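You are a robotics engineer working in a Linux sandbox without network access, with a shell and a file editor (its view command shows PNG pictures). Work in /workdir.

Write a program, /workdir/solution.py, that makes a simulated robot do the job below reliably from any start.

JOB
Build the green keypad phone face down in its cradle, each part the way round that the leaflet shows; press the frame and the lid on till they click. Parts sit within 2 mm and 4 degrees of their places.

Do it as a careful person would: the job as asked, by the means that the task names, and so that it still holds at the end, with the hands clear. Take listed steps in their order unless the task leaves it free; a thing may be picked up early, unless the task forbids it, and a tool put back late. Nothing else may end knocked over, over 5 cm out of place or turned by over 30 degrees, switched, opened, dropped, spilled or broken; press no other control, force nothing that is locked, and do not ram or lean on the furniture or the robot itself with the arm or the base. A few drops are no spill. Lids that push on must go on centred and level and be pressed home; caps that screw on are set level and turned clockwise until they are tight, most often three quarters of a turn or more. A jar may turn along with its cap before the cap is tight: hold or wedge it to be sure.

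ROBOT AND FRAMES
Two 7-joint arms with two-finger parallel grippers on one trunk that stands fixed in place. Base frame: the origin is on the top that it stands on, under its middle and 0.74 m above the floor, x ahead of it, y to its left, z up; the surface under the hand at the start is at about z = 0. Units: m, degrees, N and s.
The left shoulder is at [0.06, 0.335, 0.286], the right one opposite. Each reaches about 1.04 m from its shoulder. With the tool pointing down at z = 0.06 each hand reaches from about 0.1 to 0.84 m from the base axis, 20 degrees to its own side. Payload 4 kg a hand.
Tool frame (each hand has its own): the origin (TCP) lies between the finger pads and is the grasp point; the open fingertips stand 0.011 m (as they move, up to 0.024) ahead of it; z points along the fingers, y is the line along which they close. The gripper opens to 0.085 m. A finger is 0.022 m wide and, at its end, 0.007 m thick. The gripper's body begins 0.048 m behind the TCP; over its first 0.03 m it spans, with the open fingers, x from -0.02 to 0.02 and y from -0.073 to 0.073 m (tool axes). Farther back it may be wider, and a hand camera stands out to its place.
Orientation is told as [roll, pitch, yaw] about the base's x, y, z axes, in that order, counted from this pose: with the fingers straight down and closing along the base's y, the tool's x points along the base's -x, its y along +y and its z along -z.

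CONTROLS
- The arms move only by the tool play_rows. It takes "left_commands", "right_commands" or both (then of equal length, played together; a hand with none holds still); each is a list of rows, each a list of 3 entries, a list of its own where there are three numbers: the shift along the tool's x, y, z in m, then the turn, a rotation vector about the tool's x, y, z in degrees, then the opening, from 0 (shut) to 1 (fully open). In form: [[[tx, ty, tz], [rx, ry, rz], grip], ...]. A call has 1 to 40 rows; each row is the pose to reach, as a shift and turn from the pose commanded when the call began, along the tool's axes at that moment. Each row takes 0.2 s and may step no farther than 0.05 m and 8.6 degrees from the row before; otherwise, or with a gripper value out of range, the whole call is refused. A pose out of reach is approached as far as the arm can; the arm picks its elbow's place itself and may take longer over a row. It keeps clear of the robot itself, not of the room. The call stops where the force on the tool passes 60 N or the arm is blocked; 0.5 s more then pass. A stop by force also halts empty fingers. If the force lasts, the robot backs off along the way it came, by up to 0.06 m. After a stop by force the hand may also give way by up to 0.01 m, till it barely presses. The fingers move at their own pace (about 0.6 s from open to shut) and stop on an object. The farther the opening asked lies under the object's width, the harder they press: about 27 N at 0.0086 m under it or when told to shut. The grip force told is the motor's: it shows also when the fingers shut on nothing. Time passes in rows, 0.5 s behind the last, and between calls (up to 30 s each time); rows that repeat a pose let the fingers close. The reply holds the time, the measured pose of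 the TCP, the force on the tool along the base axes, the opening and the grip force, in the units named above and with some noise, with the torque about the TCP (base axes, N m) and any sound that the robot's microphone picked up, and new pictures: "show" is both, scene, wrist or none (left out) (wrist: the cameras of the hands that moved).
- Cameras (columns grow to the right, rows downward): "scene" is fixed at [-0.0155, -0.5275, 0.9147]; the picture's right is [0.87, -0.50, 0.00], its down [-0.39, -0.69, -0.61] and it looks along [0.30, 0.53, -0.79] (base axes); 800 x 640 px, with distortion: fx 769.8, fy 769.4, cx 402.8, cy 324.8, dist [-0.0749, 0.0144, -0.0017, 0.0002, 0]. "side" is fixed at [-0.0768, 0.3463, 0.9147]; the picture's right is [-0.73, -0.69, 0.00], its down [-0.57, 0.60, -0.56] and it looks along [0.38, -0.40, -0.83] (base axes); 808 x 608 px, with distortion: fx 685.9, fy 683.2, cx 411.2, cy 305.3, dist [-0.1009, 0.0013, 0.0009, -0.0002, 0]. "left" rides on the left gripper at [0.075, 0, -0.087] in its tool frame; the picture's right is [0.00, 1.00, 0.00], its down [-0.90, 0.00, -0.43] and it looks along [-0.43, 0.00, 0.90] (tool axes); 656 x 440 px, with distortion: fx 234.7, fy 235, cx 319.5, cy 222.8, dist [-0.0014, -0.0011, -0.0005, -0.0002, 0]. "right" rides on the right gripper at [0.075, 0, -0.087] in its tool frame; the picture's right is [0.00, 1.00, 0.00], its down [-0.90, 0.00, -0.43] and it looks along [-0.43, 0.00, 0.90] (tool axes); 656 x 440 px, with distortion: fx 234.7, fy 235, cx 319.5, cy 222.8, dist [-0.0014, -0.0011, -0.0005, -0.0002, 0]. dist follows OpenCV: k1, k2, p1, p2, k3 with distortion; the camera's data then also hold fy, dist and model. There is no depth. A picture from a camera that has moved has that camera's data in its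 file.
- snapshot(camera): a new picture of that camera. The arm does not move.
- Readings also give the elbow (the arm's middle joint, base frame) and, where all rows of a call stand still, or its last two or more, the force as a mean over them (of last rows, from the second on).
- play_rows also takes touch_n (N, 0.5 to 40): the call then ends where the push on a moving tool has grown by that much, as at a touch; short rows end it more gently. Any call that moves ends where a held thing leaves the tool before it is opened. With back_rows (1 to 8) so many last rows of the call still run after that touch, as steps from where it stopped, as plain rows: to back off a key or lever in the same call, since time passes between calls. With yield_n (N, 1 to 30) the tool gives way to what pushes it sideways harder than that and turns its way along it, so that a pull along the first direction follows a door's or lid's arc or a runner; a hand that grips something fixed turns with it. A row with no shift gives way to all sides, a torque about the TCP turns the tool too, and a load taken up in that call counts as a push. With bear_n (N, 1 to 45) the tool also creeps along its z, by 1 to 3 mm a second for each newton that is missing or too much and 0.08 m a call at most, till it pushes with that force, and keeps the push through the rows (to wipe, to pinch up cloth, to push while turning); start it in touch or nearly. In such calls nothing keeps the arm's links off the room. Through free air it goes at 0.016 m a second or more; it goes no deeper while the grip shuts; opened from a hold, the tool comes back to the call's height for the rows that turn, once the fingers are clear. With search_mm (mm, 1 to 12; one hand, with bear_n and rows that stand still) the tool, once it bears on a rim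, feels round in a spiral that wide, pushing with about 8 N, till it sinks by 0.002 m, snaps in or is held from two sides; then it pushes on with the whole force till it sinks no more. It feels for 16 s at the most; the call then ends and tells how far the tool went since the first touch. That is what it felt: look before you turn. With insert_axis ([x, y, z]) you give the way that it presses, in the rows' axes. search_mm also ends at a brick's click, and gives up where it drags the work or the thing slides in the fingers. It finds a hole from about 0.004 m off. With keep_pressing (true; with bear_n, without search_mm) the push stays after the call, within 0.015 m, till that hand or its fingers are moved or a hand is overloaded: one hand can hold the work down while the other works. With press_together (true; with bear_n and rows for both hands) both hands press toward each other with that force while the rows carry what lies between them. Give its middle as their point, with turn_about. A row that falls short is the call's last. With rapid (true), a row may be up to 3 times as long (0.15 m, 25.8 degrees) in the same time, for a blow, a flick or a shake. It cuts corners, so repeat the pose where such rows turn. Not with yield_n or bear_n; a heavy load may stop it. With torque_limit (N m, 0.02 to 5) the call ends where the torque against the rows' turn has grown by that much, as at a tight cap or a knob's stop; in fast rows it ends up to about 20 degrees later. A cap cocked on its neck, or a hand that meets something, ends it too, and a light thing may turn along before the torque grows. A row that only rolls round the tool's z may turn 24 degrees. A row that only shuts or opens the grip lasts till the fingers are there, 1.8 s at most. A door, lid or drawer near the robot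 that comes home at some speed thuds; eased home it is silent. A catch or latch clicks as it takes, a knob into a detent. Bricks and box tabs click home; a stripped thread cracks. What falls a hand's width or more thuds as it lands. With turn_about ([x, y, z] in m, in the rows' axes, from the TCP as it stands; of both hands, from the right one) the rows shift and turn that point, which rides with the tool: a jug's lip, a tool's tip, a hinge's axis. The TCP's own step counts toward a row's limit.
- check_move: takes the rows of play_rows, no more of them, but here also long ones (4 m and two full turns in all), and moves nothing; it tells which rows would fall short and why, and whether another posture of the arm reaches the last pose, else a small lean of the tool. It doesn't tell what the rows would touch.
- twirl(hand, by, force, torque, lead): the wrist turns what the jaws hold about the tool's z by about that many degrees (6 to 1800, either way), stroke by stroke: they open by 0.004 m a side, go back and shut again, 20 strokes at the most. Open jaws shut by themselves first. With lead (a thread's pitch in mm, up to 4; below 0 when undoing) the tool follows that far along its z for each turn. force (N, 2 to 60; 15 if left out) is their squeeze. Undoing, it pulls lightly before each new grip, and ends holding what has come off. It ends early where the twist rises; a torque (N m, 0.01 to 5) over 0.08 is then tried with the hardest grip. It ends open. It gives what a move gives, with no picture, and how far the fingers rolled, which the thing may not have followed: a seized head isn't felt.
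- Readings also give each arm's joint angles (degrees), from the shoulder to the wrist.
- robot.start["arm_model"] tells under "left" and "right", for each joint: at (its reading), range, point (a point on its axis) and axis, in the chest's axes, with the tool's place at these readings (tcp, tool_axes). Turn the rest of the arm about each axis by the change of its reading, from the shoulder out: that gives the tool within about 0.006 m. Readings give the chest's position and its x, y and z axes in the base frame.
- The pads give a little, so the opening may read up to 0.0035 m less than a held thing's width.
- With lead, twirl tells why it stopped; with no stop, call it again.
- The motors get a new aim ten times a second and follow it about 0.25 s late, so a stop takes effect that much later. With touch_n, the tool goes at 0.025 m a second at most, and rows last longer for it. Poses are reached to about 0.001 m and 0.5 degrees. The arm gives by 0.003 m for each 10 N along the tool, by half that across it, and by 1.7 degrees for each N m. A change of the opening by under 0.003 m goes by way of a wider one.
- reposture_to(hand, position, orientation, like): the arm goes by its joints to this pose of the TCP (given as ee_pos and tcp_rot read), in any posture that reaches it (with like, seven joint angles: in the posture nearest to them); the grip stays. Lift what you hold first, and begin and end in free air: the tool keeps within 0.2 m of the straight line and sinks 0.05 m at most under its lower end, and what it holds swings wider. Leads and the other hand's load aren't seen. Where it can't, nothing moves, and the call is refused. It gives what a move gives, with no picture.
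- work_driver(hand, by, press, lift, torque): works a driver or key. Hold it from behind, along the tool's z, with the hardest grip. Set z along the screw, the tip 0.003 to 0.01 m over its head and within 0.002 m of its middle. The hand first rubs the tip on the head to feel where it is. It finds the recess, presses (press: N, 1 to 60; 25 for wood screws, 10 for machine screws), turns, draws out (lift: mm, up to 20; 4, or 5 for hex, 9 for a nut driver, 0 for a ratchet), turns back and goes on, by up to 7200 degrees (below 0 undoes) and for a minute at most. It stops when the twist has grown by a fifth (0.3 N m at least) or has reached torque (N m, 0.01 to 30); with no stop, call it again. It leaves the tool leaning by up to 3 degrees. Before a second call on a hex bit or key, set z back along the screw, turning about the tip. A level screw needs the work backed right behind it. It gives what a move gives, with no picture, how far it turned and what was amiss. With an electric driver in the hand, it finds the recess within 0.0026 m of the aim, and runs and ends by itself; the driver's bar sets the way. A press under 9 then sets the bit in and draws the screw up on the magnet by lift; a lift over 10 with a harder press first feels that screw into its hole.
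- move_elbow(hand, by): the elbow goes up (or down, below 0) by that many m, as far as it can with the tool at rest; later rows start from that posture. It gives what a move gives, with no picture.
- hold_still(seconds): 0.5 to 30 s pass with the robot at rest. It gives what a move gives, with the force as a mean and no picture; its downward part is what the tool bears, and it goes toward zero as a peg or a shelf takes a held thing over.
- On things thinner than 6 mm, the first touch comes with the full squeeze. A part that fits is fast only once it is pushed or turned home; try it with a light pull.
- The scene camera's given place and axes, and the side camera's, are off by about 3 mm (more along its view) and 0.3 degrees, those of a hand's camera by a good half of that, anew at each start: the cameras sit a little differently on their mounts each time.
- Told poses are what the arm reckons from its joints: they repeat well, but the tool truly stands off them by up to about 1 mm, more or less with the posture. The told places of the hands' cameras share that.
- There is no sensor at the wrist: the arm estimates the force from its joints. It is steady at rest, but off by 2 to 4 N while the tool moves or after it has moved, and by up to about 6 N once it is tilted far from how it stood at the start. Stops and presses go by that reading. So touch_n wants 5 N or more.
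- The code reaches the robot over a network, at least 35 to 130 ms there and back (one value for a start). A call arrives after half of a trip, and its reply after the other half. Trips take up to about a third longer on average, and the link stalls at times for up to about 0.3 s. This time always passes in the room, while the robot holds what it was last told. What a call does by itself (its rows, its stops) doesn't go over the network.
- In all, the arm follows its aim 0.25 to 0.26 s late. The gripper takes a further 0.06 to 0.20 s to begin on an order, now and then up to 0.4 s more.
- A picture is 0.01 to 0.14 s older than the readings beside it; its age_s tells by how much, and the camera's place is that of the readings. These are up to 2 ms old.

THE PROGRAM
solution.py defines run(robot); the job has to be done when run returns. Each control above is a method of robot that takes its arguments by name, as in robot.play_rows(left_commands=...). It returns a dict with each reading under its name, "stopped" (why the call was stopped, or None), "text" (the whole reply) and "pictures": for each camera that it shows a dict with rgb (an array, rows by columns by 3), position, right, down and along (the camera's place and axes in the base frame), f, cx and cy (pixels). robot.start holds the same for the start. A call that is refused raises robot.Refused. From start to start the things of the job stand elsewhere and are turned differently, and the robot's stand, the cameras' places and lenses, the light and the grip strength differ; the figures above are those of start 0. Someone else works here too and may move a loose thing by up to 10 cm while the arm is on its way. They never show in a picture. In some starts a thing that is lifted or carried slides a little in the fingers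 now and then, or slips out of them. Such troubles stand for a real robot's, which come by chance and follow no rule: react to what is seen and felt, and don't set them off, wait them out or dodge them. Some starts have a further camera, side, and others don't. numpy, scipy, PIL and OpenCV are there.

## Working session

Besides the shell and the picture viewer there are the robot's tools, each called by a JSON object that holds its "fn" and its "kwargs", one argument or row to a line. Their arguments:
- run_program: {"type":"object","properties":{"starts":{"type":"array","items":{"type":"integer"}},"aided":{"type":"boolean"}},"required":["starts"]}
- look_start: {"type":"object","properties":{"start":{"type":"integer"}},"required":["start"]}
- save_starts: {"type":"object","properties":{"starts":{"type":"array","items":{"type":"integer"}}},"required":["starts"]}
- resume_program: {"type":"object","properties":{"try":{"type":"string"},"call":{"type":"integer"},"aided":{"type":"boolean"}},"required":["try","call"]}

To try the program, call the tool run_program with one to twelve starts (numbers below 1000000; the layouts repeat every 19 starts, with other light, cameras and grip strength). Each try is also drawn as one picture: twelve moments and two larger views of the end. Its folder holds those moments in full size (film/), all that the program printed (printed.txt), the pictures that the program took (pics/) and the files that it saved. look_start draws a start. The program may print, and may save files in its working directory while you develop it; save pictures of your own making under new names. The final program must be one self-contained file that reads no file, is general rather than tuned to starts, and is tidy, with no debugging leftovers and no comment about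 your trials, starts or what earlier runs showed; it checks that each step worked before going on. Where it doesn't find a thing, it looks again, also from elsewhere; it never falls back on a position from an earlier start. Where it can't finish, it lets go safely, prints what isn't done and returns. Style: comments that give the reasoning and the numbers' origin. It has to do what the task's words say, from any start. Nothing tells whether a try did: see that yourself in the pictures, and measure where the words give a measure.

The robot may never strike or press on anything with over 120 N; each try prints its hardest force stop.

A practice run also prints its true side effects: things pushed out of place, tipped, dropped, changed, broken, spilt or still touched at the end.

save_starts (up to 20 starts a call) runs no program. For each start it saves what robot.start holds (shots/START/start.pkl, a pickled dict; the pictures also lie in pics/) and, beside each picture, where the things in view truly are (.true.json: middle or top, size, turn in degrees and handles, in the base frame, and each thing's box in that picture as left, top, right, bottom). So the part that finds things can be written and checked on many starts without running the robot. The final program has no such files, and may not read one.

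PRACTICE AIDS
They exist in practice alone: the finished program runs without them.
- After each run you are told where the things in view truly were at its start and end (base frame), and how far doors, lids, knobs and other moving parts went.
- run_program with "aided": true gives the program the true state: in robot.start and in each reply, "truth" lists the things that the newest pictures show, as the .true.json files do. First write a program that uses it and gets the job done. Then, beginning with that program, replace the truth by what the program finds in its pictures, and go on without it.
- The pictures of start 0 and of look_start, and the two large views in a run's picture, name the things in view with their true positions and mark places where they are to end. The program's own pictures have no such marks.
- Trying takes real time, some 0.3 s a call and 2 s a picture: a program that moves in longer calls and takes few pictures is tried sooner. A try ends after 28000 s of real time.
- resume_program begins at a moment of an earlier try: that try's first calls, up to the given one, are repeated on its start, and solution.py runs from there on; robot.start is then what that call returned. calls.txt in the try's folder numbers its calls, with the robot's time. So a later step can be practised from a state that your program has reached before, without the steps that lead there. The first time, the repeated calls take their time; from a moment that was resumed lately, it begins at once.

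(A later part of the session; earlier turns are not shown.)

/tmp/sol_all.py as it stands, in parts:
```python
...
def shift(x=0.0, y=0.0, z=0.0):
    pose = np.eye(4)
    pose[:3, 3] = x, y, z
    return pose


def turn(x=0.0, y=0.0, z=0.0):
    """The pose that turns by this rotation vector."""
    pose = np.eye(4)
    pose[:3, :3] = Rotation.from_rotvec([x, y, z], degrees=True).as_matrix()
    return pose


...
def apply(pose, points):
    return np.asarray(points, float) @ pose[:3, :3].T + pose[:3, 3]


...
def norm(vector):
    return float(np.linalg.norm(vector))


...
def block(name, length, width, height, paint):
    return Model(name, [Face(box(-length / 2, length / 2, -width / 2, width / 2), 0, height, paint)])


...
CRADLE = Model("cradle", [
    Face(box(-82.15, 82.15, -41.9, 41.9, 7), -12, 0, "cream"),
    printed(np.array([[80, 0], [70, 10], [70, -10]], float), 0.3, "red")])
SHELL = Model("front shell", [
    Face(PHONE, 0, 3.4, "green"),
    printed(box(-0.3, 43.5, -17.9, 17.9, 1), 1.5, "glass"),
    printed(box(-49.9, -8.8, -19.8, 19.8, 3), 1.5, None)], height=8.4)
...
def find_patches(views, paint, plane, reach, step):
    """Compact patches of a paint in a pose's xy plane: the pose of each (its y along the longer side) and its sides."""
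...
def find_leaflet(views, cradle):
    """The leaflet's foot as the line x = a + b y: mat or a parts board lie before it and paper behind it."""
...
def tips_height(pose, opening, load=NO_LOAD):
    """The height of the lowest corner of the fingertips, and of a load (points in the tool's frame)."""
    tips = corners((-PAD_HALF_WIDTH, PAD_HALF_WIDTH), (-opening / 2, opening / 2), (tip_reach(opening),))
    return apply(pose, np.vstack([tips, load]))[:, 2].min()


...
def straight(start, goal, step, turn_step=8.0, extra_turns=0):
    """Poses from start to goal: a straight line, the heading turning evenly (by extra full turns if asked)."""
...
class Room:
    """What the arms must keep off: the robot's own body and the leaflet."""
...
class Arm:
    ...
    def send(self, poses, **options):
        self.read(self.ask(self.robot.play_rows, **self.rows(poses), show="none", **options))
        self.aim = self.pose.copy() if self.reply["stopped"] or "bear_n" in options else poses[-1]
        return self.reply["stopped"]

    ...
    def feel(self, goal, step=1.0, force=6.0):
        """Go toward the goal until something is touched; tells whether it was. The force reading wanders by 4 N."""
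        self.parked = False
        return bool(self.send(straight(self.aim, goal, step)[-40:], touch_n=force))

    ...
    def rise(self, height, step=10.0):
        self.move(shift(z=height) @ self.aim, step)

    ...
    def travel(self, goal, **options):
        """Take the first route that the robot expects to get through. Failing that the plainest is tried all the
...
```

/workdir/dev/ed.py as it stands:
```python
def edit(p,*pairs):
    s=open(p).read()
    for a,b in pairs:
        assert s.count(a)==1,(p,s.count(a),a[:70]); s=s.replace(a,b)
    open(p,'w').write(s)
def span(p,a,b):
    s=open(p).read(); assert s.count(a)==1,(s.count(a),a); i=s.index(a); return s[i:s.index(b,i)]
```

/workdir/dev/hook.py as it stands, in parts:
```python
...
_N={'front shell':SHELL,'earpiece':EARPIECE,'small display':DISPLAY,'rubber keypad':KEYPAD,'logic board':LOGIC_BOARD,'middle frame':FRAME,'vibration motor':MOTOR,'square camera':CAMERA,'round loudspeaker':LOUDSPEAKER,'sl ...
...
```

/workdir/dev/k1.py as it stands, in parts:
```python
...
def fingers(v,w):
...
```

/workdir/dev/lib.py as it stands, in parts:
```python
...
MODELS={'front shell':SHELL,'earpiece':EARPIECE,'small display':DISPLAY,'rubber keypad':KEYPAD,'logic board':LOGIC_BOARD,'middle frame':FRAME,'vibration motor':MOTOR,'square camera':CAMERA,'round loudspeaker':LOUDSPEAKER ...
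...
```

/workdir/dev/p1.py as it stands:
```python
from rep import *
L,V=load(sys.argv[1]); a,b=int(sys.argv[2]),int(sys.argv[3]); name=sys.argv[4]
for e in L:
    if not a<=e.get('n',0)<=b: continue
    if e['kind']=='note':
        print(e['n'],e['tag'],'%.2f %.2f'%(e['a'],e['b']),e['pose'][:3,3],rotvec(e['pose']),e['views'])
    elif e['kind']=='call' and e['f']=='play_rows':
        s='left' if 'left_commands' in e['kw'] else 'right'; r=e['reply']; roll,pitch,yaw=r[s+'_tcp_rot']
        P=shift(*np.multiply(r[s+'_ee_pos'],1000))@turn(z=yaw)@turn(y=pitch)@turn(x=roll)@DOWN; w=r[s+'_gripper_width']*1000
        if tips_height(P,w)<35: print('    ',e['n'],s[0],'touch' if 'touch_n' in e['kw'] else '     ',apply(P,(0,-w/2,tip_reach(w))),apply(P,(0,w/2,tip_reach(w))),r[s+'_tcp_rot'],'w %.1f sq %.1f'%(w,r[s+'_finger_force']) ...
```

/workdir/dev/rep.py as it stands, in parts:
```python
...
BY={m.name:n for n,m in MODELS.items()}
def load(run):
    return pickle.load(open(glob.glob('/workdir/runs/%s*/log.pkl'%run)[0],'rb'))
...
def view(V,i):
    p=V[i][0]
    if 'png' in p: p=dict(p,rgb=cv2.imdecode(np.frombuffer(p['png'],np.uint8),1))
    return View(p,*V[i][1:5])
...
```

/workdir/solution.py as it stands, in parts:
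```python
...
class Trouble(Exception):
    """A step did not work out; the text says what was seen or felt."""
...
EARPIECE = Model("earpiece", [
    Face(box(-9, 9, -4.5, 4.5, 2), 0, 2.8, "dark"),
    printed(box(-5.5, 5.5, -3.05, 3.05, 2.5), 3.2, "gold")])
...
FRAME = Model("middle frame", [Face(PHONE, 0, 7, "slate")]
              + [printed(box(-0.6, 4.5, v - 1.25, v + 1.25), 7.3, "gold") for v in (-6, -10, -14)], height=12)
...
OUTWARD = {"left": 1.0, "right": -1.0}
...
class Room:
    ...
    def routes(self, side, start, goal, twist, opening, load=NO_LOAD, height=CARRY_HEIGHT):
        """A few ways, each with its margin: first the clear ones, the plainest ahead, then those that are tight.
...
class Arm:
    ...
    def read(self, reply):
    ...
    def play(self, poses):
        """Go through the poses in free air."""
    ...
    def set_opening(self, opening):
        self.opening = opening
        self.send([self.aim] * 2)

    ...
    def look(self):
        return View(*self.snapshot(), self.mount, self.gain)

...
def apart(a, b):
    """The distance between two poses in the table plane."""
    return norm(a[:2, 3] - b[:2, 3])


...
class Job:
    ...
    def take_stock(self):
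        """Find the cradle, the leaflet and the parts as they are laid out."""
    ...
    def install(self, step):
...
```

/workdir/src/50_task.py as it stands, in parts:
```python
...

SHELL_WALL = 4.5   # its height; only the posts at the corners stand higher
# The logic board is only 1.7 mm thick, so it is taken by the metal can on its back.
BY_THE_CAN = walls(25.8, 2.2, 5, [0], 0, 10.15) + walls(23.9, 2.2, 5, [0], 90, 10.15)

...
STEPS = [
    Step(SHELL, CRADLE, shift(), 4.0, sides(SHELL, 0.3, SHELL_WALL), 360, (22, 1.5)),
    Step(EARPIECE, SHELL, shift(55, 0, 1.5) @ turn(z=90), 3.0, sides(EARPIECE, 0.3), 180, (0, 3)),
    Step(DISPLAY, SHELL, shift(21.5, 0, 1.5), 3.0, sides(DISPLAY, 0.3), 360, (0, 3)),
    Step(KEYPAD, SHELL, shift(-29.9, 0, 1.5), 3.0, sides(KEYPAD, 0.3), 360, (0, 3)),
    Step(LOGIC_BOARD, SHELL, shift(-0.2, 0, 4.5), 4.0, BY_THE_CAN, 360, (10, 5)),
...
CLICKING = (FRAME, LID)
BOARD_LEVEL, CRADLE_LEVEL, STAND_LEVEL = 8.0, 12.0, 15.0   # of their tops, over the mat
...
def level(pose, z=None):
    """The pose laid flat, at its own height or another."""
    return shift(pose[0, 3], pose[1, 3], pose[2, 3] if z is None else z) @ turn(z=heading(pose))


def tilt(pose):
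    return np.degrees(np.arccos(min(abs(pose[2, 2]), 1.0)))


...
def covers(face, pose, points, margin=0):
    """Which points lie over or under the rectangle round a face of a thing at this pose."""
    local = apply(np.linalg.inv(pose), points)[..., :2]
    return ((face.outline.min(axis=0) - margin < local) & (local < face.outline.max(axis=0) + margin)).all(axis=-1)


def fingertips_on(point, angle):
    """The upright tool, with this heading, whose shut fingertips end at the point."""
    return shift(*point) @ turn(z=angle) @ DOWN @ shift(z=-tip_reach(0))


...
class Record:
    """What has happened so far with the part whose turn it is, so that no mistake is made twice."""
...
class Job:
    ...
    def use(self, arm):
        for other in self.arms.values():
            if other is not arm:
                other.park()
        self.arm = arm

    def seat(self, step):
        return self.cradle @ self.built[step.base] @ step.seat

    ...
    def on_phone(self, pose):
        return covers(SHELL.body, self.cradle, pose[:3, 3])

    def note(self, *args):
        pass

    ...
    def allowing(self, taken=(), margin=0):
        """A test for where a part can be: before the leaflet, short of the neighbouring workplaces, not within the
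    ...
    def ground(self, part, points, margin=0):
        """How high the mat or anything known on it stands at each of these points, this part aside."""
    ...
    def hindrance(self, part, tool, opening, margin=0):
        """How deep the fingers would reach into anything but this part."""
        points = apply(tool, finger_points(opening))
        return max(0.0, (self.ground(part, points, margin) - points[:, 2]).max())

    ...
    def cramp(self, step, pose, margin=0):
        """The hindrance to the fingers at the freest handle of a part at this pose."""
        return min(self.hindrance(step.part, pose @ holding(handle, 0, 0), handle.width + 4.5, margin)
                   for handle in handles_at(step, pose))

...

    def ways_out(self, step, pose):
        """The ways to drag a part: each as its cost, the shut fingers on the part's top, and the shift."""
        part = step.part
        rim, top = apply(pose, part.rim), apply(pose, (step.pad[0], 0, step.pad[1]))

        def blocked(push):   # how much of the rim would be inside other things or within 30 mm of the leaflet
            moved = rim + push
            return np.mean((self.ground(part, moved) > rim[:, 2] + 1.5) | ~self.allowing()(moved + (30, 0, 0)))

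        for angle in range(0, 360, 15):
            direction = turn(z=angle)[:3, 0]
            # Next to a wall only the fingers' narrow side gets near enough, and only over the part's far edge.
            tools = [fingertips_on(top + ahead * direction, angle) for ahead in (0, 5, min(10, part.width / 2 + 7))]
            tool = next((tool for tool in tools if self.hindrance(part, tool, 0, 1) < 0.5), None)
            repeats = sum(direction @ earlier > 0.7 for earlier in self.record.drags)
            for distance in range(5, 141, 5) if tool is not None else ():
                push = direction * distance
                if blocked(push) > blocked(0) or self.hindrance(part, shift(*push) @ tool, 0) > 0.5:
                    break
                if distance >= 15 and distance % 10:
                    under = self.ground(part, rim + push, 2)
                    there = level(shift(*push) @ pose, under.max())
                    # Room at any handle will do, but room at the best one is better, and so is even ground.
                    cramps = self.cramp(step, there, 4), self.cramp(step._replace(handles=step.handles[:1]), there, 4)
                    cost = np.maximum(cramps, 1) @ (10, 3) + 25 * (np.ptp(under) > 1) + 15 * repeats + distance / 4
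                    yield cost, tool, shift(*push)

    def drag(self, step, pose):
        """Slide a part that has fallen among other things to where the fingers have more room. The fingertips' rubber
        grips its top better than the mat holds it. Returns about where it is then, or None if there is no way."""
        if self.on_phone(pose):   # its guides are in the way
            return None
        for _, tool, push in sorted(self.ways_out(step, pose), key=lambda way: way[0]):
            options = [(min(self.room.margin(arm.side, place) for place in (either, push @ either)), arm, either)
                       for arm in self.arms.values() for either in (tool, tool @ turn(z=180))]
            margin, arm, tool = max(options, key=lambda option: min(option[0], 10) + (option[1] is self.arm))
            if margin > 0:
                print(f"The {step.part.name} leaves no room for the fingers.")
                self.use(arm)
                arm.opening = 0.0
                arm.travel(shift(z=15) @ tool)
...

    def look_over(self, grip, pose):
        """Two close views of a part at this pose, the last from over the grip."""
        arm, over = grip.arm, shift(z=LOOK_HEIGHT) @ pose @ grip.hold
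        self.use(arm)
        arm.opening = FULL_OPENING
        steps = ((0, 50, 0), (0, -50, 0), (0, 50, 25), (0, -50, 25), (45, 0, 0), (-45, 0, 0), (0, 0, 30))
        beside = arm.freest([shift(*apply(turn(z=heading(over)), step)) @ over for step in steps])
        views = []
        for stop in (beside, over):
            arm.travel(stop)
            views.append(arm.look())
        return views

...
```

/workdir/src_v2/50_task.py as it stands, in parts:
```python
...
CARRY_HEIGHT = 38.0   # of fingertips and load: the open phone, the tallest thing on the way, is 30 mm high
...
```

View /workdir/out/a.png

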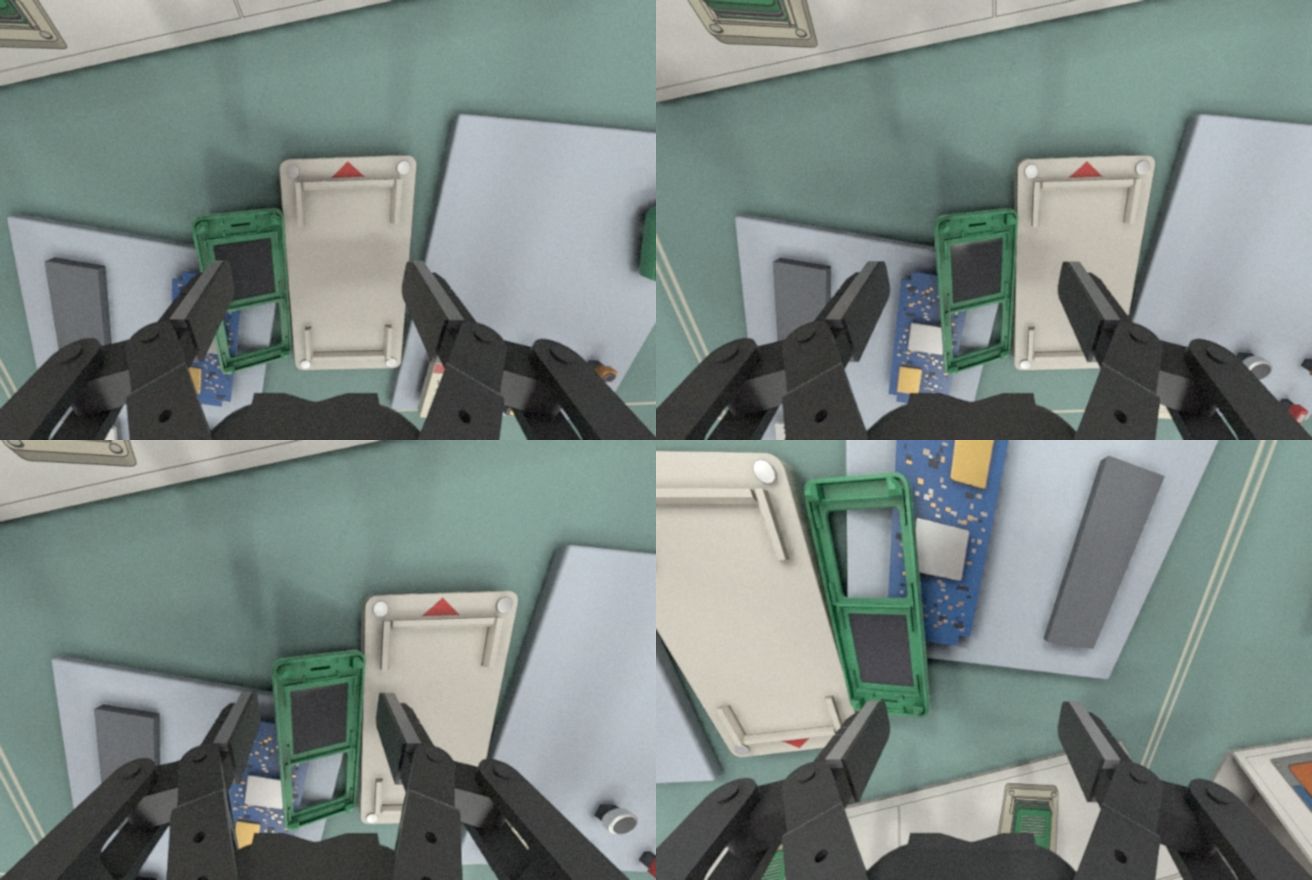

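```bash
cd /workdir/dev; python - <<'E'
from ed import edit,span
p='../src/50_task.py'
old=span(p,"    def ways_out(self, step, pose):","    def look_over(self")
new='''    def ways_out(self, step, pose):
        """The ways to drag a part: each as its cost, the shut fingers on the part's top, and the shift."""
        part, drags = step.part, self.record.drags
        rim, top = apply(pose, part.rim), apply(pose, (step.pad[0], 0, step.pad[1]))
        if self.on_phone(pose):   # guides are in the way there, except on the shell's window
            push = (apply(self.cradle, WINDOW) - top) * (1, 1, 0)
            if step.base is SHELL and step.part.small and 3 < norm(push) < 30:
                yield 0, fingertips_on(top + push * 7 / norm(push), np.degrees(np.arctan2(push[1], push[0]))), push
            return

        def blocked(front, push):   # how much of the front would be inside other things or within 30 mm of the leaflet
            moved = front + push
            return np.mean((self.ground(part, moved) > front[:, 2] + 1.5) | ~self.allowing()(moved + (30, 0, 0)))

        for angle in range(0, 360, 15):
            direction = turn(z=angle)[:3, 0]
            # Only the rim that goes ahead can butt against something; the rest of a leaning part rides over it.
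            front = rim[~covers(part.body, pose, rim + 6 * direction, 1)]
            # Next to a wall only the fingers' narrow side gets near enough, and only over the part's far edge.
            tools = [fingertips_on(top + ahead * direction, angle) for ahead in (0, 5, min(10, part.width / 2 + 7))]
            tool = next((tool for tool in tools if self.hindrance(part, tool, 0, 1) < 0.5), None)
            repeats = sum(direction @ earlier > 0.7 for earlier in drags)
            for distance in range(5, 141, 5) if tool is not None else ():
                push = direction * distance
                if blocked(front, push) > blocked(front, 0) or self.hindrance(part, shift(*push) @ tool, 0) > 0.5:
                    break
                if distance >= 15 and distance % 10:
                    under = self.ground(part, rim + push, 2)
                    uneven = np.ptp(under) > 1
                    there = shift(*push) @ (pose if uneven else level(pose, under.max()))
                    # Room at any handle will do, but room at the best one is better, and so is even ground.
                    cramps = self.cramp(step, there, 4), self.cramp(step._replace(handles=step.handles[:1]), there, 4)
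                    # On a wedged part the fingertips slide till they catch a rib, so each new try should go farther.
                    length = distance / 4 + max(0, 15 + 20 * len(drags) - distance)
                    yield np.maximum(cramps, 1) @ (10, 3) + 25 * uneven + 15 * repeats + length, tool, push

    def drag(self, step, pose):
        """Slide a part that has fallen among other things to where the fingers have more room. The fingertips' rubber
        grips its top better than the mat holds it. Returns about where it is then, or None if there is no way."""
        for _, tool, push in sorted(self.ways_out(step, pose), key=lambda way: way[0]):
            options = [(min(self.room.margin(arm.side, place) for place in (either, shift(*push) @ either)), arm, either)
                       for arm in self.arms.values() for either in (tool, tool @ turn(z=180))]
            margin, arm, tool = max(options, key=lambda option: min(option[0], 10) + (option[1] is self.arm))
            if margin > 0:
                print(f"The {step.part.name} leaves no room for the fingers.")
                self.use(arm)
                arm.opening = 0.0
                arm.travel(shift(z=15) @ tool)
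                arm.feel(shift(z=-8) @ tool, 1.5)
                arm.send(straight(arm.aim, shift(*push) @ arm.aim, 3.6), bear_n=7)   # the reading is off by up to 4 N
                self.note("dragged", step.part, [], shift(*push) @ pose, norm(push), 0)
                arm.rise(max(10, CARRY_HEIGHT - tips_height(arm.aim, 0)))
                self.record.failed = []
                self.record.drags.append(push / norm(push))
                return shift(*push) @ pose
        return None

'''
edit(p,(old,new),
("""SHELL_WALL = 4.5   # its height; only the posts at the corners stand higher
""","""SHELL_WALL = 4.5   # its height; only the posts at the corners stand higher
WINDOW = (21.6, 0, 1.5)   # the middle of the shell's window, the largest flat spot between its guides
"""))
E
cat > p3.py <<'E'
from rep import *
L,V=load('047_start709'); notes=[e for e in L if e['kind']=='note']
job=Job.__new__(Job); job.room=Room(); job.record=Record(np.eye(4))
e0=[e for e in notes if e['n']==37][0]
job.cradle=e0['cradle']; job.built={CRADLE:np.eye(4)}; job.lying={MODELS[BY[n]]:p for n,p in e0['lying'].items()}
views=[view(V,i) for i in range(7)]
job.room.leaflet_foot=find_leaflet(views,job.cradle)[1:]; print(job.room.leaflet_foot)
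boards=find_patches(views,"board",level(job.cradle,BOARD_LEVEL),560,2.0)
job.furniture=[(block("board",short,long,BOARD_LEVEL,"board"),level(pose,0)) for pose,short,long in boards if 150<short<long<280]
job.furniture+=[(block("stand",max(part.length*2/3,part.length-26),part.width*2/3,STAND_LEVEL-BOARD_LEVEL,"slate"),level(pose,BOARD_LEVEL)) for part,pose in job.lying.items() if part not in CLICKING]
for e in notes:
    if e['tag']=='measure' and e['n'] in (94,128,239,294):
        pose=e['pose']; t=time.time()
        w=sorted(job.ways_out(STEPS[0],pose),key=lambda w:w[0]); print(e['n'],'cramp %.1f'%job.cramp(STEPS[0],pose),len(w),'%.1fs'%(time.time()-t))
        for c,tool,push in w[:6]: print('   %.0f'%c,push,tool[:3,3])
E
python p3.py
```

```text
(np.float64(524.26), np.float64(-0.16999999999999987))
94 cramp 1.4 89 1.6s
   42 [7.5 13.0 0.0] [361.5 148.1 42.7]
   42 [3.9 14.5 0.0] [361.5 148.1 42.7]
   42 [0.0 15.0 0.0] [361.5 148.1 42.7]
   42 [-7.5 13.0 0.0] [361.5 148.1 42.7]
   44 [21.7 12.5 0.0] [361.5 148.1 42.7]
   44 [17.7 17.7 0.0] [361.5 148.1 42.7]
128 cramp 1.6 83 1.5s
   42 [10.6 10.6 0.0] [360.0 148.7 42.0]
   42 [7.5 13.0 0.0] [360.0 148.7 42.0]
   42 [3.9 14.5 0.0] [360.0 148.7 42.0]
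   42 [0.0 15.0 0.0] [360.0 148.7 42.0]
   44 [21.7 12.5 0.0] [360.0 148.7 42.0]
   44 [17.7 17.7 0.0] [360.0 148.7 42.0]
239 cramp 1.2 91 1.6s
   42 [7.5 13.0 0.0] [358.2 147.7 42.1]
   42 [3.9 14.5 0.0] [358.2 147.7 42.1]
   42 [0.0 15.0 0.0] [358.2 147.7 42.1]
   42 [-7.5 13.0 0.0] [358.2 147.7 42.1]
   44 [21.7 12.5 0.0] [358.2 147.7 42.1]
   44 [17.7 17.7 0.0] [358.2 147.7 42.1]
294 cramp 2.3 95 1.6s
   42 [7.5 13.0 0.0] [359.8 148.1 41.4]
   42 [3.9 14.5 0.0] [359.8 148.1 41.4]
   42 [0.0 15.0 0.0] [359.8 148.1 41.4]
   42 [-3.9 14.5 0.0] [359.8 148.1 41.4]
   42 [-7.5 13.0 0.0] [359.8 148.1 41.4]
   44 [21.7 12.5 0.0] [359.8 148.1 41.4]
```

```bash
cd /workdir; cat > dev/x_res.py <<'E'

# ---- experiment: go on with the wedged shell
def _a(job):
    job.take_stock()
    k=min(range(len(job.furniture)),key=lambda i:apart(job.furniture[i][1],job.lying[SHELL])+1000*(job.furniture[i][0].name!='stand'))
    job.furniture[k]=(job.furniture[k][0],shift(319,282,8)@turn(z=-13))
    job.install(STEPS[0])
    t=_T['front shell']; print('END',t['centre'],t['yaw'],t.get('tilt'),t['foot_top_z']); raise Trouble('experiment over')
_rec=Job.recover
def _r(job,trouble):
    t=_T['front shell']; print('   ',t['centre'],t['yaw'],t.get('tilt'),t['foot_top_z']); _rec(job,trouble)
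Job.assemble=_a; Job.recover=_r
E
cat src/*.py dev/x_res.py dev/hook.py > solution.py
```

```text
(no output)
```

{"fn": "resume_program", "kwargs": {
  "try": "047_start709",
  "call": 53,
  "aided": true
}}

```text
start 709: the program ran to its end; ended at 301 s after 196 calls; force stops 0; side effects: none; picture: runs/048_start709/film.png
truly, at the start (base frame, m): front shell middle [0.319, 0.282, 0.019], turned -103.0 degrees; rubber keypad middle [0.197, 0.309, 0.017], turned -103.0 degrees; small display middle [0.176, 0.217, 0.017], turned -103.0 degrees; earpiece middle [0.225, -0.059, 0.017], turned -97.0 degrees; logic board middle [0.298, 0.19, 0.017], turned -103.0 degrees; round loudspeaker middle [0.269, -0.064, 0.018], turned -97.0 degrees; square camera middle [0.263, -0.12, 0.018], turned -97.0 degrees; vibration motor middle [0.218, -0.114, 0.018], turned -97.0 degrees; slim battery middle [0.252, 0.0, 0.018], turned -97.0 degrees; middle frame middle [0.207, -0.293, 0.006], turned -83.0 degrees; battery lid middle [0.387, -0.177, 0.012], turned 17.0 degrees; rear parts board middle [0.325, -0.067, 0.008], turned -97.0 degrees; keypad phone leaflet middle [0.597, 0.148, 0.133], turned -82.0 degrees; front parts board middle [0.264, 0.245, 0.008], turned -103.0 degrees; red scrap tray middle [0.31, 0.545, 0.011], turned -90.0 degrees
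truly, at the end (base frame, m): front shell middle [0.35, 0.08, 0.016], turned -90.0 degrees; rubber keypad middle [0.196, 0.309, 0.017], turned -103.0 degrees; small display middle [0.176, 0.217, 0.017], turned -103.0 degrees; earpiece middle [0.225, -0.059, 0.017], turned -97.0 degrees; logic board middle [0.294, 0.186, 0.017], turned -95.0 degrees; round loudspeaker middle [0.269, -0.064, 0.018], turned -97.0 degrees; square camera middle [0.263, -0.12, 0.018], turned -97.0 degrees; vibration motor middle [0.218, -0.114, 0.018], turned -97.0 degrees; slim battery middle [0.252, 0.0, 0.018], turned -97.0 degrees; middle frame middle [0.207, -0.293, 0.006], turned -83.0 degrees; battery lid middle [0.387, -0.177, 0.012], turned 17.0 degrees; rear parts board middle [0.325, -0.067, 0.008], turned -97.0 degrees; front parts board middle [0.264, 0.246, 0.008], turned -103.0 degrees; black rubber pad middle [0.14, -0.615, 0.018], turned -90.0 degrees; pink phone body middle [0.24, -0.615, 0.019], turned -90.0 degrees; phone parts board middle [0.24, -0.615, 0.008], turned -90.0 degrees
    [0.339, 0.149, 0.018] -90.0 19 [0.001, 0.035]
Trying again: the fingers met something on the way down to the front shell.
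    [0.339, 0.148, 0.018] -89.0 18 [0.002, 0.034]
Trying again: the fingers closed to 51.2 mm on the front shell.
The front shell leaves no room for the fingers.
    [0.343, 0.15, 0.019] -83.0 13 [0.002, 0.036]
Trying again: the fingers closed to 48.8 mm on the front shell.
    [0.346, 0.148, 0.018] -90.0 17 [0.005, 0.032]
Trying again: the fingers met something on the way down to the front shell.
The front shell leaves no room for the fingers.
END [0.35, 0.08, 0.016] -90.0 0 [0.012, 0.021]
Not done: experiment over. Not in place: earpiece, display, keypad, logic board, middle frame, vibration motor, square camera, loudspeaker, battery, lid
calls 196 t 301.3 MB 305
```

```bash
cd /workdir/dev; python p1.py 048_start709 40 190 'front shell' | grep -v survey | cut -c1-190
```

```text
43 measure 0.14 0.75 [340.5 149.1 14.9] [17.3 -3.7 -0.9] [16, 17]
     46 l       [389.5 180.2 31.7] [388.1 117.8 31.6] [-0.1, 3.4, 178.7] w 62.4 sq 0.0 [-0.3, 0.6, 1.0] ([0.339, 0.149, 0.018], -90.0, 19, [0.001, 0.035])
     47 l       [389.5 180.2 32.0] [388.1 117.8 31.9] [-0.1, 3.4, 178.7] w 62.4 sq 0.0 [-0.1, 0.7, 0.0] ([0.339, 0.149, 0.018], -90.0, 19, [0.001, 0.035])
48 last 0.00 0.84 [341.2 149.2 14.7] [17.3 -3.9 -0.8] [18]
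     49 l       [389.5 180.2 32.0] [388.1 117.8 31.9] [-0.1, 3.4, 178.7] w 62.4 sq 0.1 [0.0, 1.1, -0.1] ([0.339, 0.149, 0.018], -90.0, 19, [0.001, 0.035])
     50 l touch [389.8 180.4 15.1] [388.4 118.0 15.2] [0.1, 3.8, 178.7] w 62.4 sq 0.1 [1.5, 0.3, 1.8] ([0.339, 0.149, 0.018], -90.0, 19, [0.001, 0.035])
50 ground -2.75 0.00 [341.2 149.2 14.7] [17.3 -3.9 -0.8] []
50 trouble 0.00 0.00 [387.9 149.3 33.4] [179.7 -2.0 6.0] []
     51 l       [390.5 183.3 16.8] [388.9 115.0 16.9] [0.1, 3.8, 178.7] w 68.3 sq 0.1 [0.3, 1.7, -1.3] ([0.339, 0.149, 0.018], -90.0, 19, [0.001, 0.035])
60 measure 0.15 0.78 [340.9 149.2 15.3] [18.0 -3.6 -0.8] [19, 20]
     63 l       [378.9 181.6 32.5] [377.7 119.3 32.5] [0.0, 8.4, 178.9] w 62.4 sq 0.0 [-0.1, 0.9, 1.0] ([0.339, 0.149, 0.018], -90.0, 19, [0.001, 0.035])
64 last 0.00 0.80 [340.9 149.2 15.4] [18.0 -3.7 -0.9] [21]
     65 l       [379.3 181.4 32.8] [377.6 119.0 32.8] [0.0, 8.4, 178.4] w 62.4 sq 0.0 [1.1, 1.3, 1.4] ([0.339, 0.149, 0.018], -90.0, 19, [0.001, 0.035])
     66 l touch [381.2 180.8 13.4] [379.4 118.4 13.8] [0.3, 8.5, 178.3] w 62.4 sq 0.3 [-0.1, 1.3, 0.5] ([0.339, 0.149, 0.018], -90.0, 19, [0.001, 0.035])
66 ground -5.31 0.00 [340.9 149.2 15.4] [18.0 -3.7 -0.9] []
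     67 l       [379.8 180.9 15.6] [378.5 118.5 15.2] [-0.4, 8.6, 178.7] w 62.4 sq 0.1 [2.0, 0.8, -0.3] ([0.339, 0.149, 0.018], -90.0, 19, [0.001, 0.035])
     68 l       [380.9 181.2 16.2] [379.6 118.8 15.8] [-0.4, 8.6, 178.7] w 62.4 sq 0.1 [0.0, 0.8, 0.8] ([0.339, 0.149, 0.018], -90.0, 19, [0.001, 0.035])
     69 l       [380.1 180.7 15.7] [378.8 118.3 15.3] [-0.4, 8.6, 178.7] w 62.4 sq 0.0 [0.8, 0.1, -0.3] ([0.339, 0.149, 0.018], -90.0, 19, [0.001, 0.035])
     70 l       [380.7 180.6 16.1] [379.4 118.2 15.7] [-0.4, 8.7, 178.7] w 62.4 sq 0.0 [1.6, 2.0, 0.6] ([0.339, 0.149, 0.018], -90.0, 19, [0.001, 0.035])
     71 l       [380.8 177.0 14.3] [379.6 121.9 14.0] [-0.4, 8.6, 178.7] w 55.1 sq 0.0 [0.7, 1.8, 0.6] ([0.339, 0.149, 0.018], -90.0, 19, [0.001, 0.035])
     72 l       [381.2 175.1 14.0] [380.1 123.9 13.8] [-0.2, 8.7, 178.8] w 51.2 sq 0.1 [0.3, 1.1, 1.6] ([0.339, 0.148, 0.018], -89.0, 18, [0.002, 0.034])
72 closed 51.20 0.10 [340.9 149.2 15.4] [18.0 -3.7 -0.9] []
72 trouble 0.00 0.00 [377.5 149.5 34.4] [-179.4 1.9 -13.6] []
     73 l       [381.3 178.0 14.0] [380.2 120.9 13.7] [-0.3, 8.7, 178.8] w 57.1 sq 0.0 [0.1, -0.5, 0.3] ([0.339, 0.148, 0.018], -89.0, 19, [0.001, 0.036])
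81 measure 0.09 0.74 [339.1 148.3 14.1] [17.1 -4.6 0.3] [22, 23]
     83 l       [360.3 147.9 31.4] [360.3 147.9 31.4] [0.3, -0.1, 60.0] w 0.0 sq 31.2 [0.8, -0.9, 2.0] ([0.339, 0.148, 0.018], -89.0, 19, [0.001, 0.036])
     84 l touch [360.7 147.9 17.2] [360.7 147.9 17.2] [0.4, -0.1, 60.0] w 0.0 sq 31.6 [0.9, -0.2, 2.4] ([0.339, 0.148, 0.018], -90.0, 14, [0.006, 0.03])
     85 l       [368.1 160.9 13.0] [368.1 160.9 13.0] [0.3, 0.0, 60.0] w 0.0 sq 31.7 [-0.6, -0.6, 2.2] ([0.343, 0.15, 0.019], -82.0, 14, [-0.001, 0.039])
85 dragged 15.00 0.00 [346.6 161.3 14.1] [17.1 -4.6 0.3] []
93 measure 0.04 0.89 [343.6 149.4 16.6] [8.6 0.7 8.4] [24, 25]
100 measure 0.05 0.88 [343.5 149.6 16.3] [8.6 0.8 8.5] [26, 27]
     103 l       [338.8 177.9 34.5] [348.1 116.9 24.9] [-8.8, -0.1, -171.4] w 62.4 sq 0.0 [-0.9, 0.7, 1.2] ([0.342, 0.15, 0.02], -82.0, 9, [0.01, 0.029])
104 last 0.00 0.89 [343.9 149.8 16.4] [8.7 0.8 8.4] [28]
     105 l       [339.2 178.0 34.6] [348.5 117.0 25.0] [-8.8, -0.1, -171.4] w 62.4 sq 0.1 [-0.3, 0.7, 1.8] ([0.342, 0.15, 0.02], -82.0, 9, [0.01, 0.029])
     106 l touch [339.3 179.4 21.9] [348.6 118.3 12.7] [-8.4, 0.1, -171.4] w 62.4 sq 0.0 [0.0, -0.7, 2.1] ([0.342, 0.15, 0.02], -82.0, 9, [0.01, 0.029])
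106 ground 0.77 0.00 [343.9 149.8 16.4] [8.7 0.8 8.4] []
     107 l       [339.6 180.6 23.8] [348.8 119.7 13.9] [-9.1, -0.3, -171.4] w 62.4 sq 0.0 [-0.9, 0.9, 1.1] ([0.342, 0.15, 0.02], -82.0, 9, [0.01, 0.029])
     108 l       [339.6 180.1 24.6] [348.8 119.2 14.7] [-9.1, -0.3, -171.4] w 62.4 sq 0.1 [0.1, 0.2, 0.3] ([0.342, 0.15, 0.02], -82.0, 9, [0.01, 0.029])
     109 l       [340.0 176.8 22.3] [348.1 123.0 13.6] [-9.1, -0.3, -171.4] w 55.1 sq 0.0 [0.3, 0.0, -0.1] ([0.342, 0.15, 0.02], -82.0, 9, [0.01, 0.029])
     110 l       [340.0 176.4 22.2] [348.0 123.5 13.6] [-9.1, -0.3, -171.4] w 54.1 sq 10.7 [0.7, 0.6, 0.6] ([0.342, 0.15, 0.02], -82.0, 9, [0.01, 0.03])
     111 l       [340.7 176.0 22.8] [347.7 128.3 15.0] [-9.2, -0.3, -171.5] w 48.8 sq 2.9 [0.9, 6.0, 5.8] ([0.343, 0.15, 0.019], -83.0, 13, [0.002, 0.036])
111 closed 48.80 2.90 [343.9 149.8 16.4] [8.7 0.8 8.4] []
111 trouble 0.00 0.00 [344.8 148.8 39.8] [-170.4 -12.6 1.5] []
     112 l       [340.5 179.5 25.2] [348.5 125.3 16.5] [-9.1, -0.4, -171.6] w 55.4 sq 0.0 [0.8, 1.5, 0.7] ([0.346, 0.148, 0.018], -90.0, 17, [0.005, 0.032])
121 measure 0.13 0.81 [347.8 148.4 15.6] [15.5 -2.2 0.1] [29, 30]
     124 l       [379.4 179.4 30.7] [379.4 117.0 30.7] [0.0, 2.2, 180.0] w 62.4 sq 0.1 [1.3, 0.8, 0.2] ([0.346, 0.148, 0.018], -90.0, 17, [0.005, 0.032])
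125 last 0.00 0.65 [347.8 148.3 15.5] [15.6 -2.2 0.1] [31]
     126 l       [379.1 179.5 31.0] [379.1 117.1 31.0] [0.0, 2.2, -180.0] w 62.4 sq 0.1 [1.1, 1.7, 0.2] ([0.346, 0.148, 0.018], -90.0, 17, [0.005, 0.032])
     127 l touch [379.8 179.4 14.8] [379.8 117.0 14.8] [0.0, 2.2, -180.0] w 62.4 sq 0.0 [-0.3, 1.3, -0.8] ([0.346, 0.148, 0.018], -90.0, 17, [0.005, 0.032])
127 ground -1.90 0.00 [347.8 148.3 15.5] [15.6 -2.2 0.1] []
127 trouble 0.00 0.00 [379.1 148.2 33.1] [-180.0 -0.0 -3.5] []
     128 l       [379.7 182.2 16.4] [379.7 114.0 16.4] [0.0, 2.2, -180.0] w 68.3 sq 0.1 [-0.5, 1.2, -0.8] ([0.346, 0.148, 0.018], -90.0, 17, [0.005, 0.032])
135 measure 0.11 0.84 [347.4 148.2 15.2] [15.0 -2.4 0.2] [32, 33]
     137 l       [369.4 148.0 32.2] [369.4 148.0 32.2] [0.1, 0.0, 164.8] w 0.0 sq 27.7 [1.1, -0.9, 0.1] ([0.346, 0.148, 0.018], -90.0, 17, [0.005, 0.032])
     138 l touch [369.4 148.3 16.3] [369.4 148.3 16.3] [0.0, -0.1, 164.8] w 0.0 sq 27.9 [0.7, 0.8, 1.2] ([0.346, 0.148, 0.018], -90.0, 14, [0.006, 0.03])
     139 l       [321.2 158.9 19.6] [321.2 158.9 19.6] [0.4, 0.8, 164.9] w 0.0 sq 29.3 [6.5, -1.8, 9.8] ([0.315, 0.155, 0.019], -79.0, 18, [0.001, 0.037])
139 dragged 55.00 0.00 [294.3 162.5 15.2] [15.0 -2.4 0.2] []
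     140 l       [316.4 162.6 34.1] [316.4 162.6 34.1] [0.1, 0.0, 164.8] w 0.0 sq 27.5 [0.2, -0.5, -1.0] ([0.309, 0.154, 0.019], -79.0, 19, [0.001, 0.037])
     141 l       [316.4 162.4 34.0] [316.4 162.4 34.0] [0.0, 0.0, 164.8] w 0.0 sq 28.4 [0.6, 0.3, -0.6] ([0.309, 0.154, 0.019], -79.0, 19, [0.001, 0.037])
148 measure 0.14 0.79 [310.9 154.8 15.5] [18.0 -4.6 10.4] [34, 35]
154 measure 0.16 0.77 [311.7 154.8 16.3] [18.6 -4.1 10.4] [36, 37]
     157 l       [336.4 184.4 43.1] [348.1 126.3 23.6] [-18.3, 5.9, -170.6] w 62.4 sq 0.0 [-0.6, 0.5, 0.1] ([0.309, 0.154, 0.019], -79.0, 19, [0.001, 0.037])
158 last 0.00 0.82 [311.3 154.6 16.2] [18.6 -3.8 10.3] [38]
     159 l       [336.9 182.6 41.4] [347.9 128.2 23.2] [-18.2, 5.9, -170.5] w 58.4 sq 0.1 [0.0, 0.3, 0.4] ([0.309, 0.154, 0.019], -79.0, 19, [0.001, 0.037])
     160 l       [336.8 182.5 41.3] [347.7 128.0 23.3] [-18.0, 5.5, -170.5] w 58.4 sq 0.1 [0.9, 0.9, 0.4] ([0.309, 0.154, 0.019], -79.0, 19, [0.001, 0.037])
     161 l touch [337.5 186.8 28.2] [348.3 132.3 10.2] [-18.0, 5.3, -170.6] w 58.4 sq 0.0 [-0.8, 1.9, 1.1] ([0.309, 0.154, 0.019], -79.0, 19, [0.001, 0.037])
161 ground -0.04 0.00 [311.3 154.6 16.2] [18.6 -3.8 10.3] []
     162 l       [337.5 186.5 29.2] [348.6 132.2 11.0] [-18.3, 5.6, -170.3] w 58.4 sq 0.0 [0.5, -0.5, 0.7] ([0.309, 0.154, 0.019], -79.0, 19, [0.001, 0.037])
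     163 l       [337.7 185.2 28.0] [348.2 134.0 10.8] [-18.3, 5.6, -170.3] w 55.1 sq 0.1 [1.2, 0.0, 0.6] ([0.309, 0.154, 0.019], -79.0, 19, [0.001, 0.037])
     164 l       [337.8 184.8 27.8] [348.1 134.5 10.9] [-18.3, 5.6, -170.3] w 54.1 sq 10.8 [1.1, 1.2, 1.1] ([0.309, 0.154, 0.019], -79.0, 19, [0.001, 0.037])
     165 l       [337.8 184.8 27.8] [348.1 134.5 10.9] [-18.3, 5.6, -170.3] w 54.1 sq 24.9 [1.0, 1.3, 1.4] ([0.309, 0.154, 0.019], -79.0, 19, [0.001, 0.037])
165 closed 54.10 24.90 [311.3 154.6 16.2] [18.6 -3.8 10.3] []
167 held 0.00 0.73 [311.7 155.1 51.2] [18.5 -5.2 10.2] [39]
     169 l       [383.1 105.0 26.7] [383.2 50.9 26.2] [-0.5, -1.3, -179.9] w 54.1 sq 25.7 [1.0, 0.8, 0.6] ([0.349, 0.079, 0.03], -90.0, 2, [0.023, 0.036])
170 held 0.00 0.81 [350.8 78.0 25.6] [0.4 0.3 -0.1] [40]
170 cradle 0.00 0.99 [351.5 79.1 12.4] [-0.0 -0.0 0.3] [40]
     171 l       [383.7 106.6 19.4] [384.3 52.6 19.1] [-0.3, -1.1, -179.4] w 54.1 sq 25.8 [0.4, 0.3, -0.3] ([0.35, 0.08, 0.022], -90.0, 2, [0.016, 0.029])
172 held 0.00 0.71 [351.5 79.2 18.3] [-0.7 0.4 0.8] [41]
172 cradle 0.00 0.99 [351.7 79.4 12.4] [-0.0 -0.0 0.3] [41]
     173 l       [384.8 106.6 18.5] [384.9 52.5 17.5] [-1.1, -0.7, -179.9] w 54.1 sq 25.8 [0.3, 0.6, 0.3] ([0.351, 0.08, 0.021], -90.0, 2, [0.015, 0.027])
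     174 l       [383.9 106.9 18.7] [384.0 52.8 17.6] [-1.2, -0.7, -179.9] w 54.1 sq 25.5 [0.3, 1.0, 2.1] ([0.35, 0.08, 0.021], -90.0, 2, [0.015, 0.027])
     175 l       [383.9 106.9 18.8] [384.0 52.8 17.7] [-1.2, -0.7, -179.9] w 54.1 sq 25.6 [-0.2, -0.1, 0.6] ([0.35, 0.08, 0.021], -90.0, 2, [0.015, 0.027])
     176 l       [384.0 106.8 19.0] [384.1 52.7 17.9] [-1.2, -0.7, -179.9] w 54.1 sq 25.5 [-0.6, 0.0, 0.2] ([0.35, 0.08, 0.021], -90.0, 2, [0.015, 0.027])
176 over 0.00 0.00 [351.5 79.6 17.2] [0.2 0.0 0.2] []
     177 l touch [384.2 106.5 17.5] [384.3 52.4 16.5] [-1.1, -0.7, -179.9] w 54.1 sq 25.7 [0.4, 0.3, 1.7] ([0.35, 0.08, 0.02], -90.0, 2, [0.014, 0.026])
177 down 3.40 0.00 [351.7 79.4 15.8] [0.1 0.0 0.2] []
     178 l       [384.2 107.9 18.2] [384.3 50.8 17.1] [-1.1, -0.7, -179.9] w 57.1 sq 0.0 [1.0, 0.6, 0.3] ([0.35, 0.08, 0.016], -90.0, 0, [0.012, 0.021])
     179 l       [384.1 108.2 28.9] [384.2 51.1 27.8] [-1.1, -0.7, -179.9] w 57.1 sq 0.0 [0.7, 1.1, -0.3] ([0.35, 0.08, 0.016], -90.0, 0, [0.012, 0.021])
184 cradle 0.00 0.96 [351.7 79.4 12.2] [-0.0 -0.2 0.2] [42, 43]
184 seated 0.00 0.84 [351.9 79.6 12.4] [0.1 -0.9 -0.0] [42, 43]
     186 l       [373.5 80.1 24.4] [373.5 80.1 24.4] [0.1, 0.0, -179.9] w 0.0 sq 30.5 [0.7, 0.9, 0.2] ([0.35, 0.08, 0.016], -90.0, 0, [0.012, 0.021])
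     187 l       [373.9 79.8 18.3] [373.9 79.8 18.3] [0.1, 0.0, -179.9] w 0.0 sq 30.9 [0.1, 0.5, 0.9] ([0.35, 0.08, 0.016], -90.0, 0, [0.012, 0.021])
     188 l touch [374.1 79.6 13.3] [374.1 79.6 13.3] [0.1, 0.0, -179.9] w 0.0 sq 28.1 [1.3, 0.2, 0.9] ([0.35, 0.08, 0.016], -90.0, 0, [0.012, 0.021])
188 touch -0.57 0.18 [374.1 79.6 37.4] [179.9 0.2 0.0] []
     189 l       [374.0 79.1 23.8] [374.0 79.1 23.8] [0.2, 0.1, -179.9] w 0.0 sq 31.0 [-1.0, 1.1, -0.9] ([0.35, 0.08, 0.016], -90.0, 0, [0.012, 0.021])
```

```bash
cd /workdir/dev; python - <<'E'
from ed import edit,span
p='../src/50_task.py'
edit(p,("""                    # On a wedged part the fingertips slide till they catch a rib, so each new try should go farther.
                    length = distance / 4 + max(0, 15 + 20 * len(drags) - distance)
""","""                    length = distance / 4 + max(0, least - distance)
"""),
("""        def blocked(front, push):""","""        # On a wedged part the fingertips slide till they catch a rib, so that drag, and each new one, has to go farther.
        least = 15 + 20 * (len(drags) + (tilt(pose) > 5))

        def blocked(front, push):"""))
E
cat > x_mix.py <<'E'

# ---- experiment: let every large part go once on its way, the earpiece over the shell
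_place=Job.place; _install=Job.install; _done=set(); _rng=[None]
def _tr(part):
    t=_T[next(k for k,v in _N.items() if v is part)]; return '%s %s %s t%s %s'%(_rob.n,t['centre'],t['yaw'],t.get('tilt'),t['foot_top_z'])
def _p(job,step,held):
    arm=job.arm
    if _rng[0] is None: _rng[0]=np.random.default_rng(int(abs(_rob.start['left_joint angles'][0])*10+abs(_rob.start['right_joint angles'][3])*1000)+SEED)
    g=_rng[0]
    if step.part not in _done and DROP(step):
        _done.add(step.part)
        if step.part is EARPIECE:
            over=job.cradle@shift(g.uniform(-45,-5),g.choice([-1,1])*g.uniform(6,16),g.uniform(13,25))@step.seat@turn(z=g.uniform(-40,40))@np.linalg.inv(held)
            arm.travel(over,load=apply(held,step.part.rim))
        else:
            over=shift(z=step.rim+10)@job.seat(step)@np.linalg.inv(held)
            poses=next(job.room.routes(arm.side,arm.aim,over,arm.joints[6]*OUTWARD[arm.side],arm.width,apply(held,step.part.rim)))[0]
            fine=[(i,p) for i,(a,b) in enumerate(zip([arm.aim]+poses,poses)) for p in straight(a,b,4)]
            near=[f for f in fine if 25<apart(f[1]@held,job.seat(step))<110] or fine
            i,p=near[int(g.integers(len(near)))]
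            arm.play(poses[:i]+[p])
        arm.set_opening(arm.width+5); arm.look()
        job.note('drop',step.part,[],arm.pose@held,0,0)
        raise Trouble('dropped '+step.part.name)
    _place(job,step,held)
def _i(job,step):
    job._part=step.part
    if _rob.n>950: raise Trouble('experiment over')
    if not DROP(step): return
    try: _install(job,step); print('   IN',_tr(step.part))
    except Trouble as t:
        print('GAVE UP',t)
        if step.part in (SHELL,FRAME): raise
_rec=Job.recover
def _r(job,trouble):
    _rec(job,trouble)
    if hasattr(job,'_part'): print('    ',_tr(job._part))
Job.place=_p; Job.install=_i; Job.recover=_r
DROP=lambda step:not step.part.small or step.part is EARPIECE
SEED=0
E
cd ..; cat src/*.py dev/x_mix.py dev/hook.py > solution.py; python -c "import ast;ast.parse(open('solution.py').read())"; awk 'length>120' src/*.py
```

```text
        # On a wedged part the fingertips slide till they catch a rib, so that drag, and each new one, has to go farther.
            options = [(min(self.room.margin(arm.side, place) for place in (either, shift(*push) @ either)), arm, either)
```

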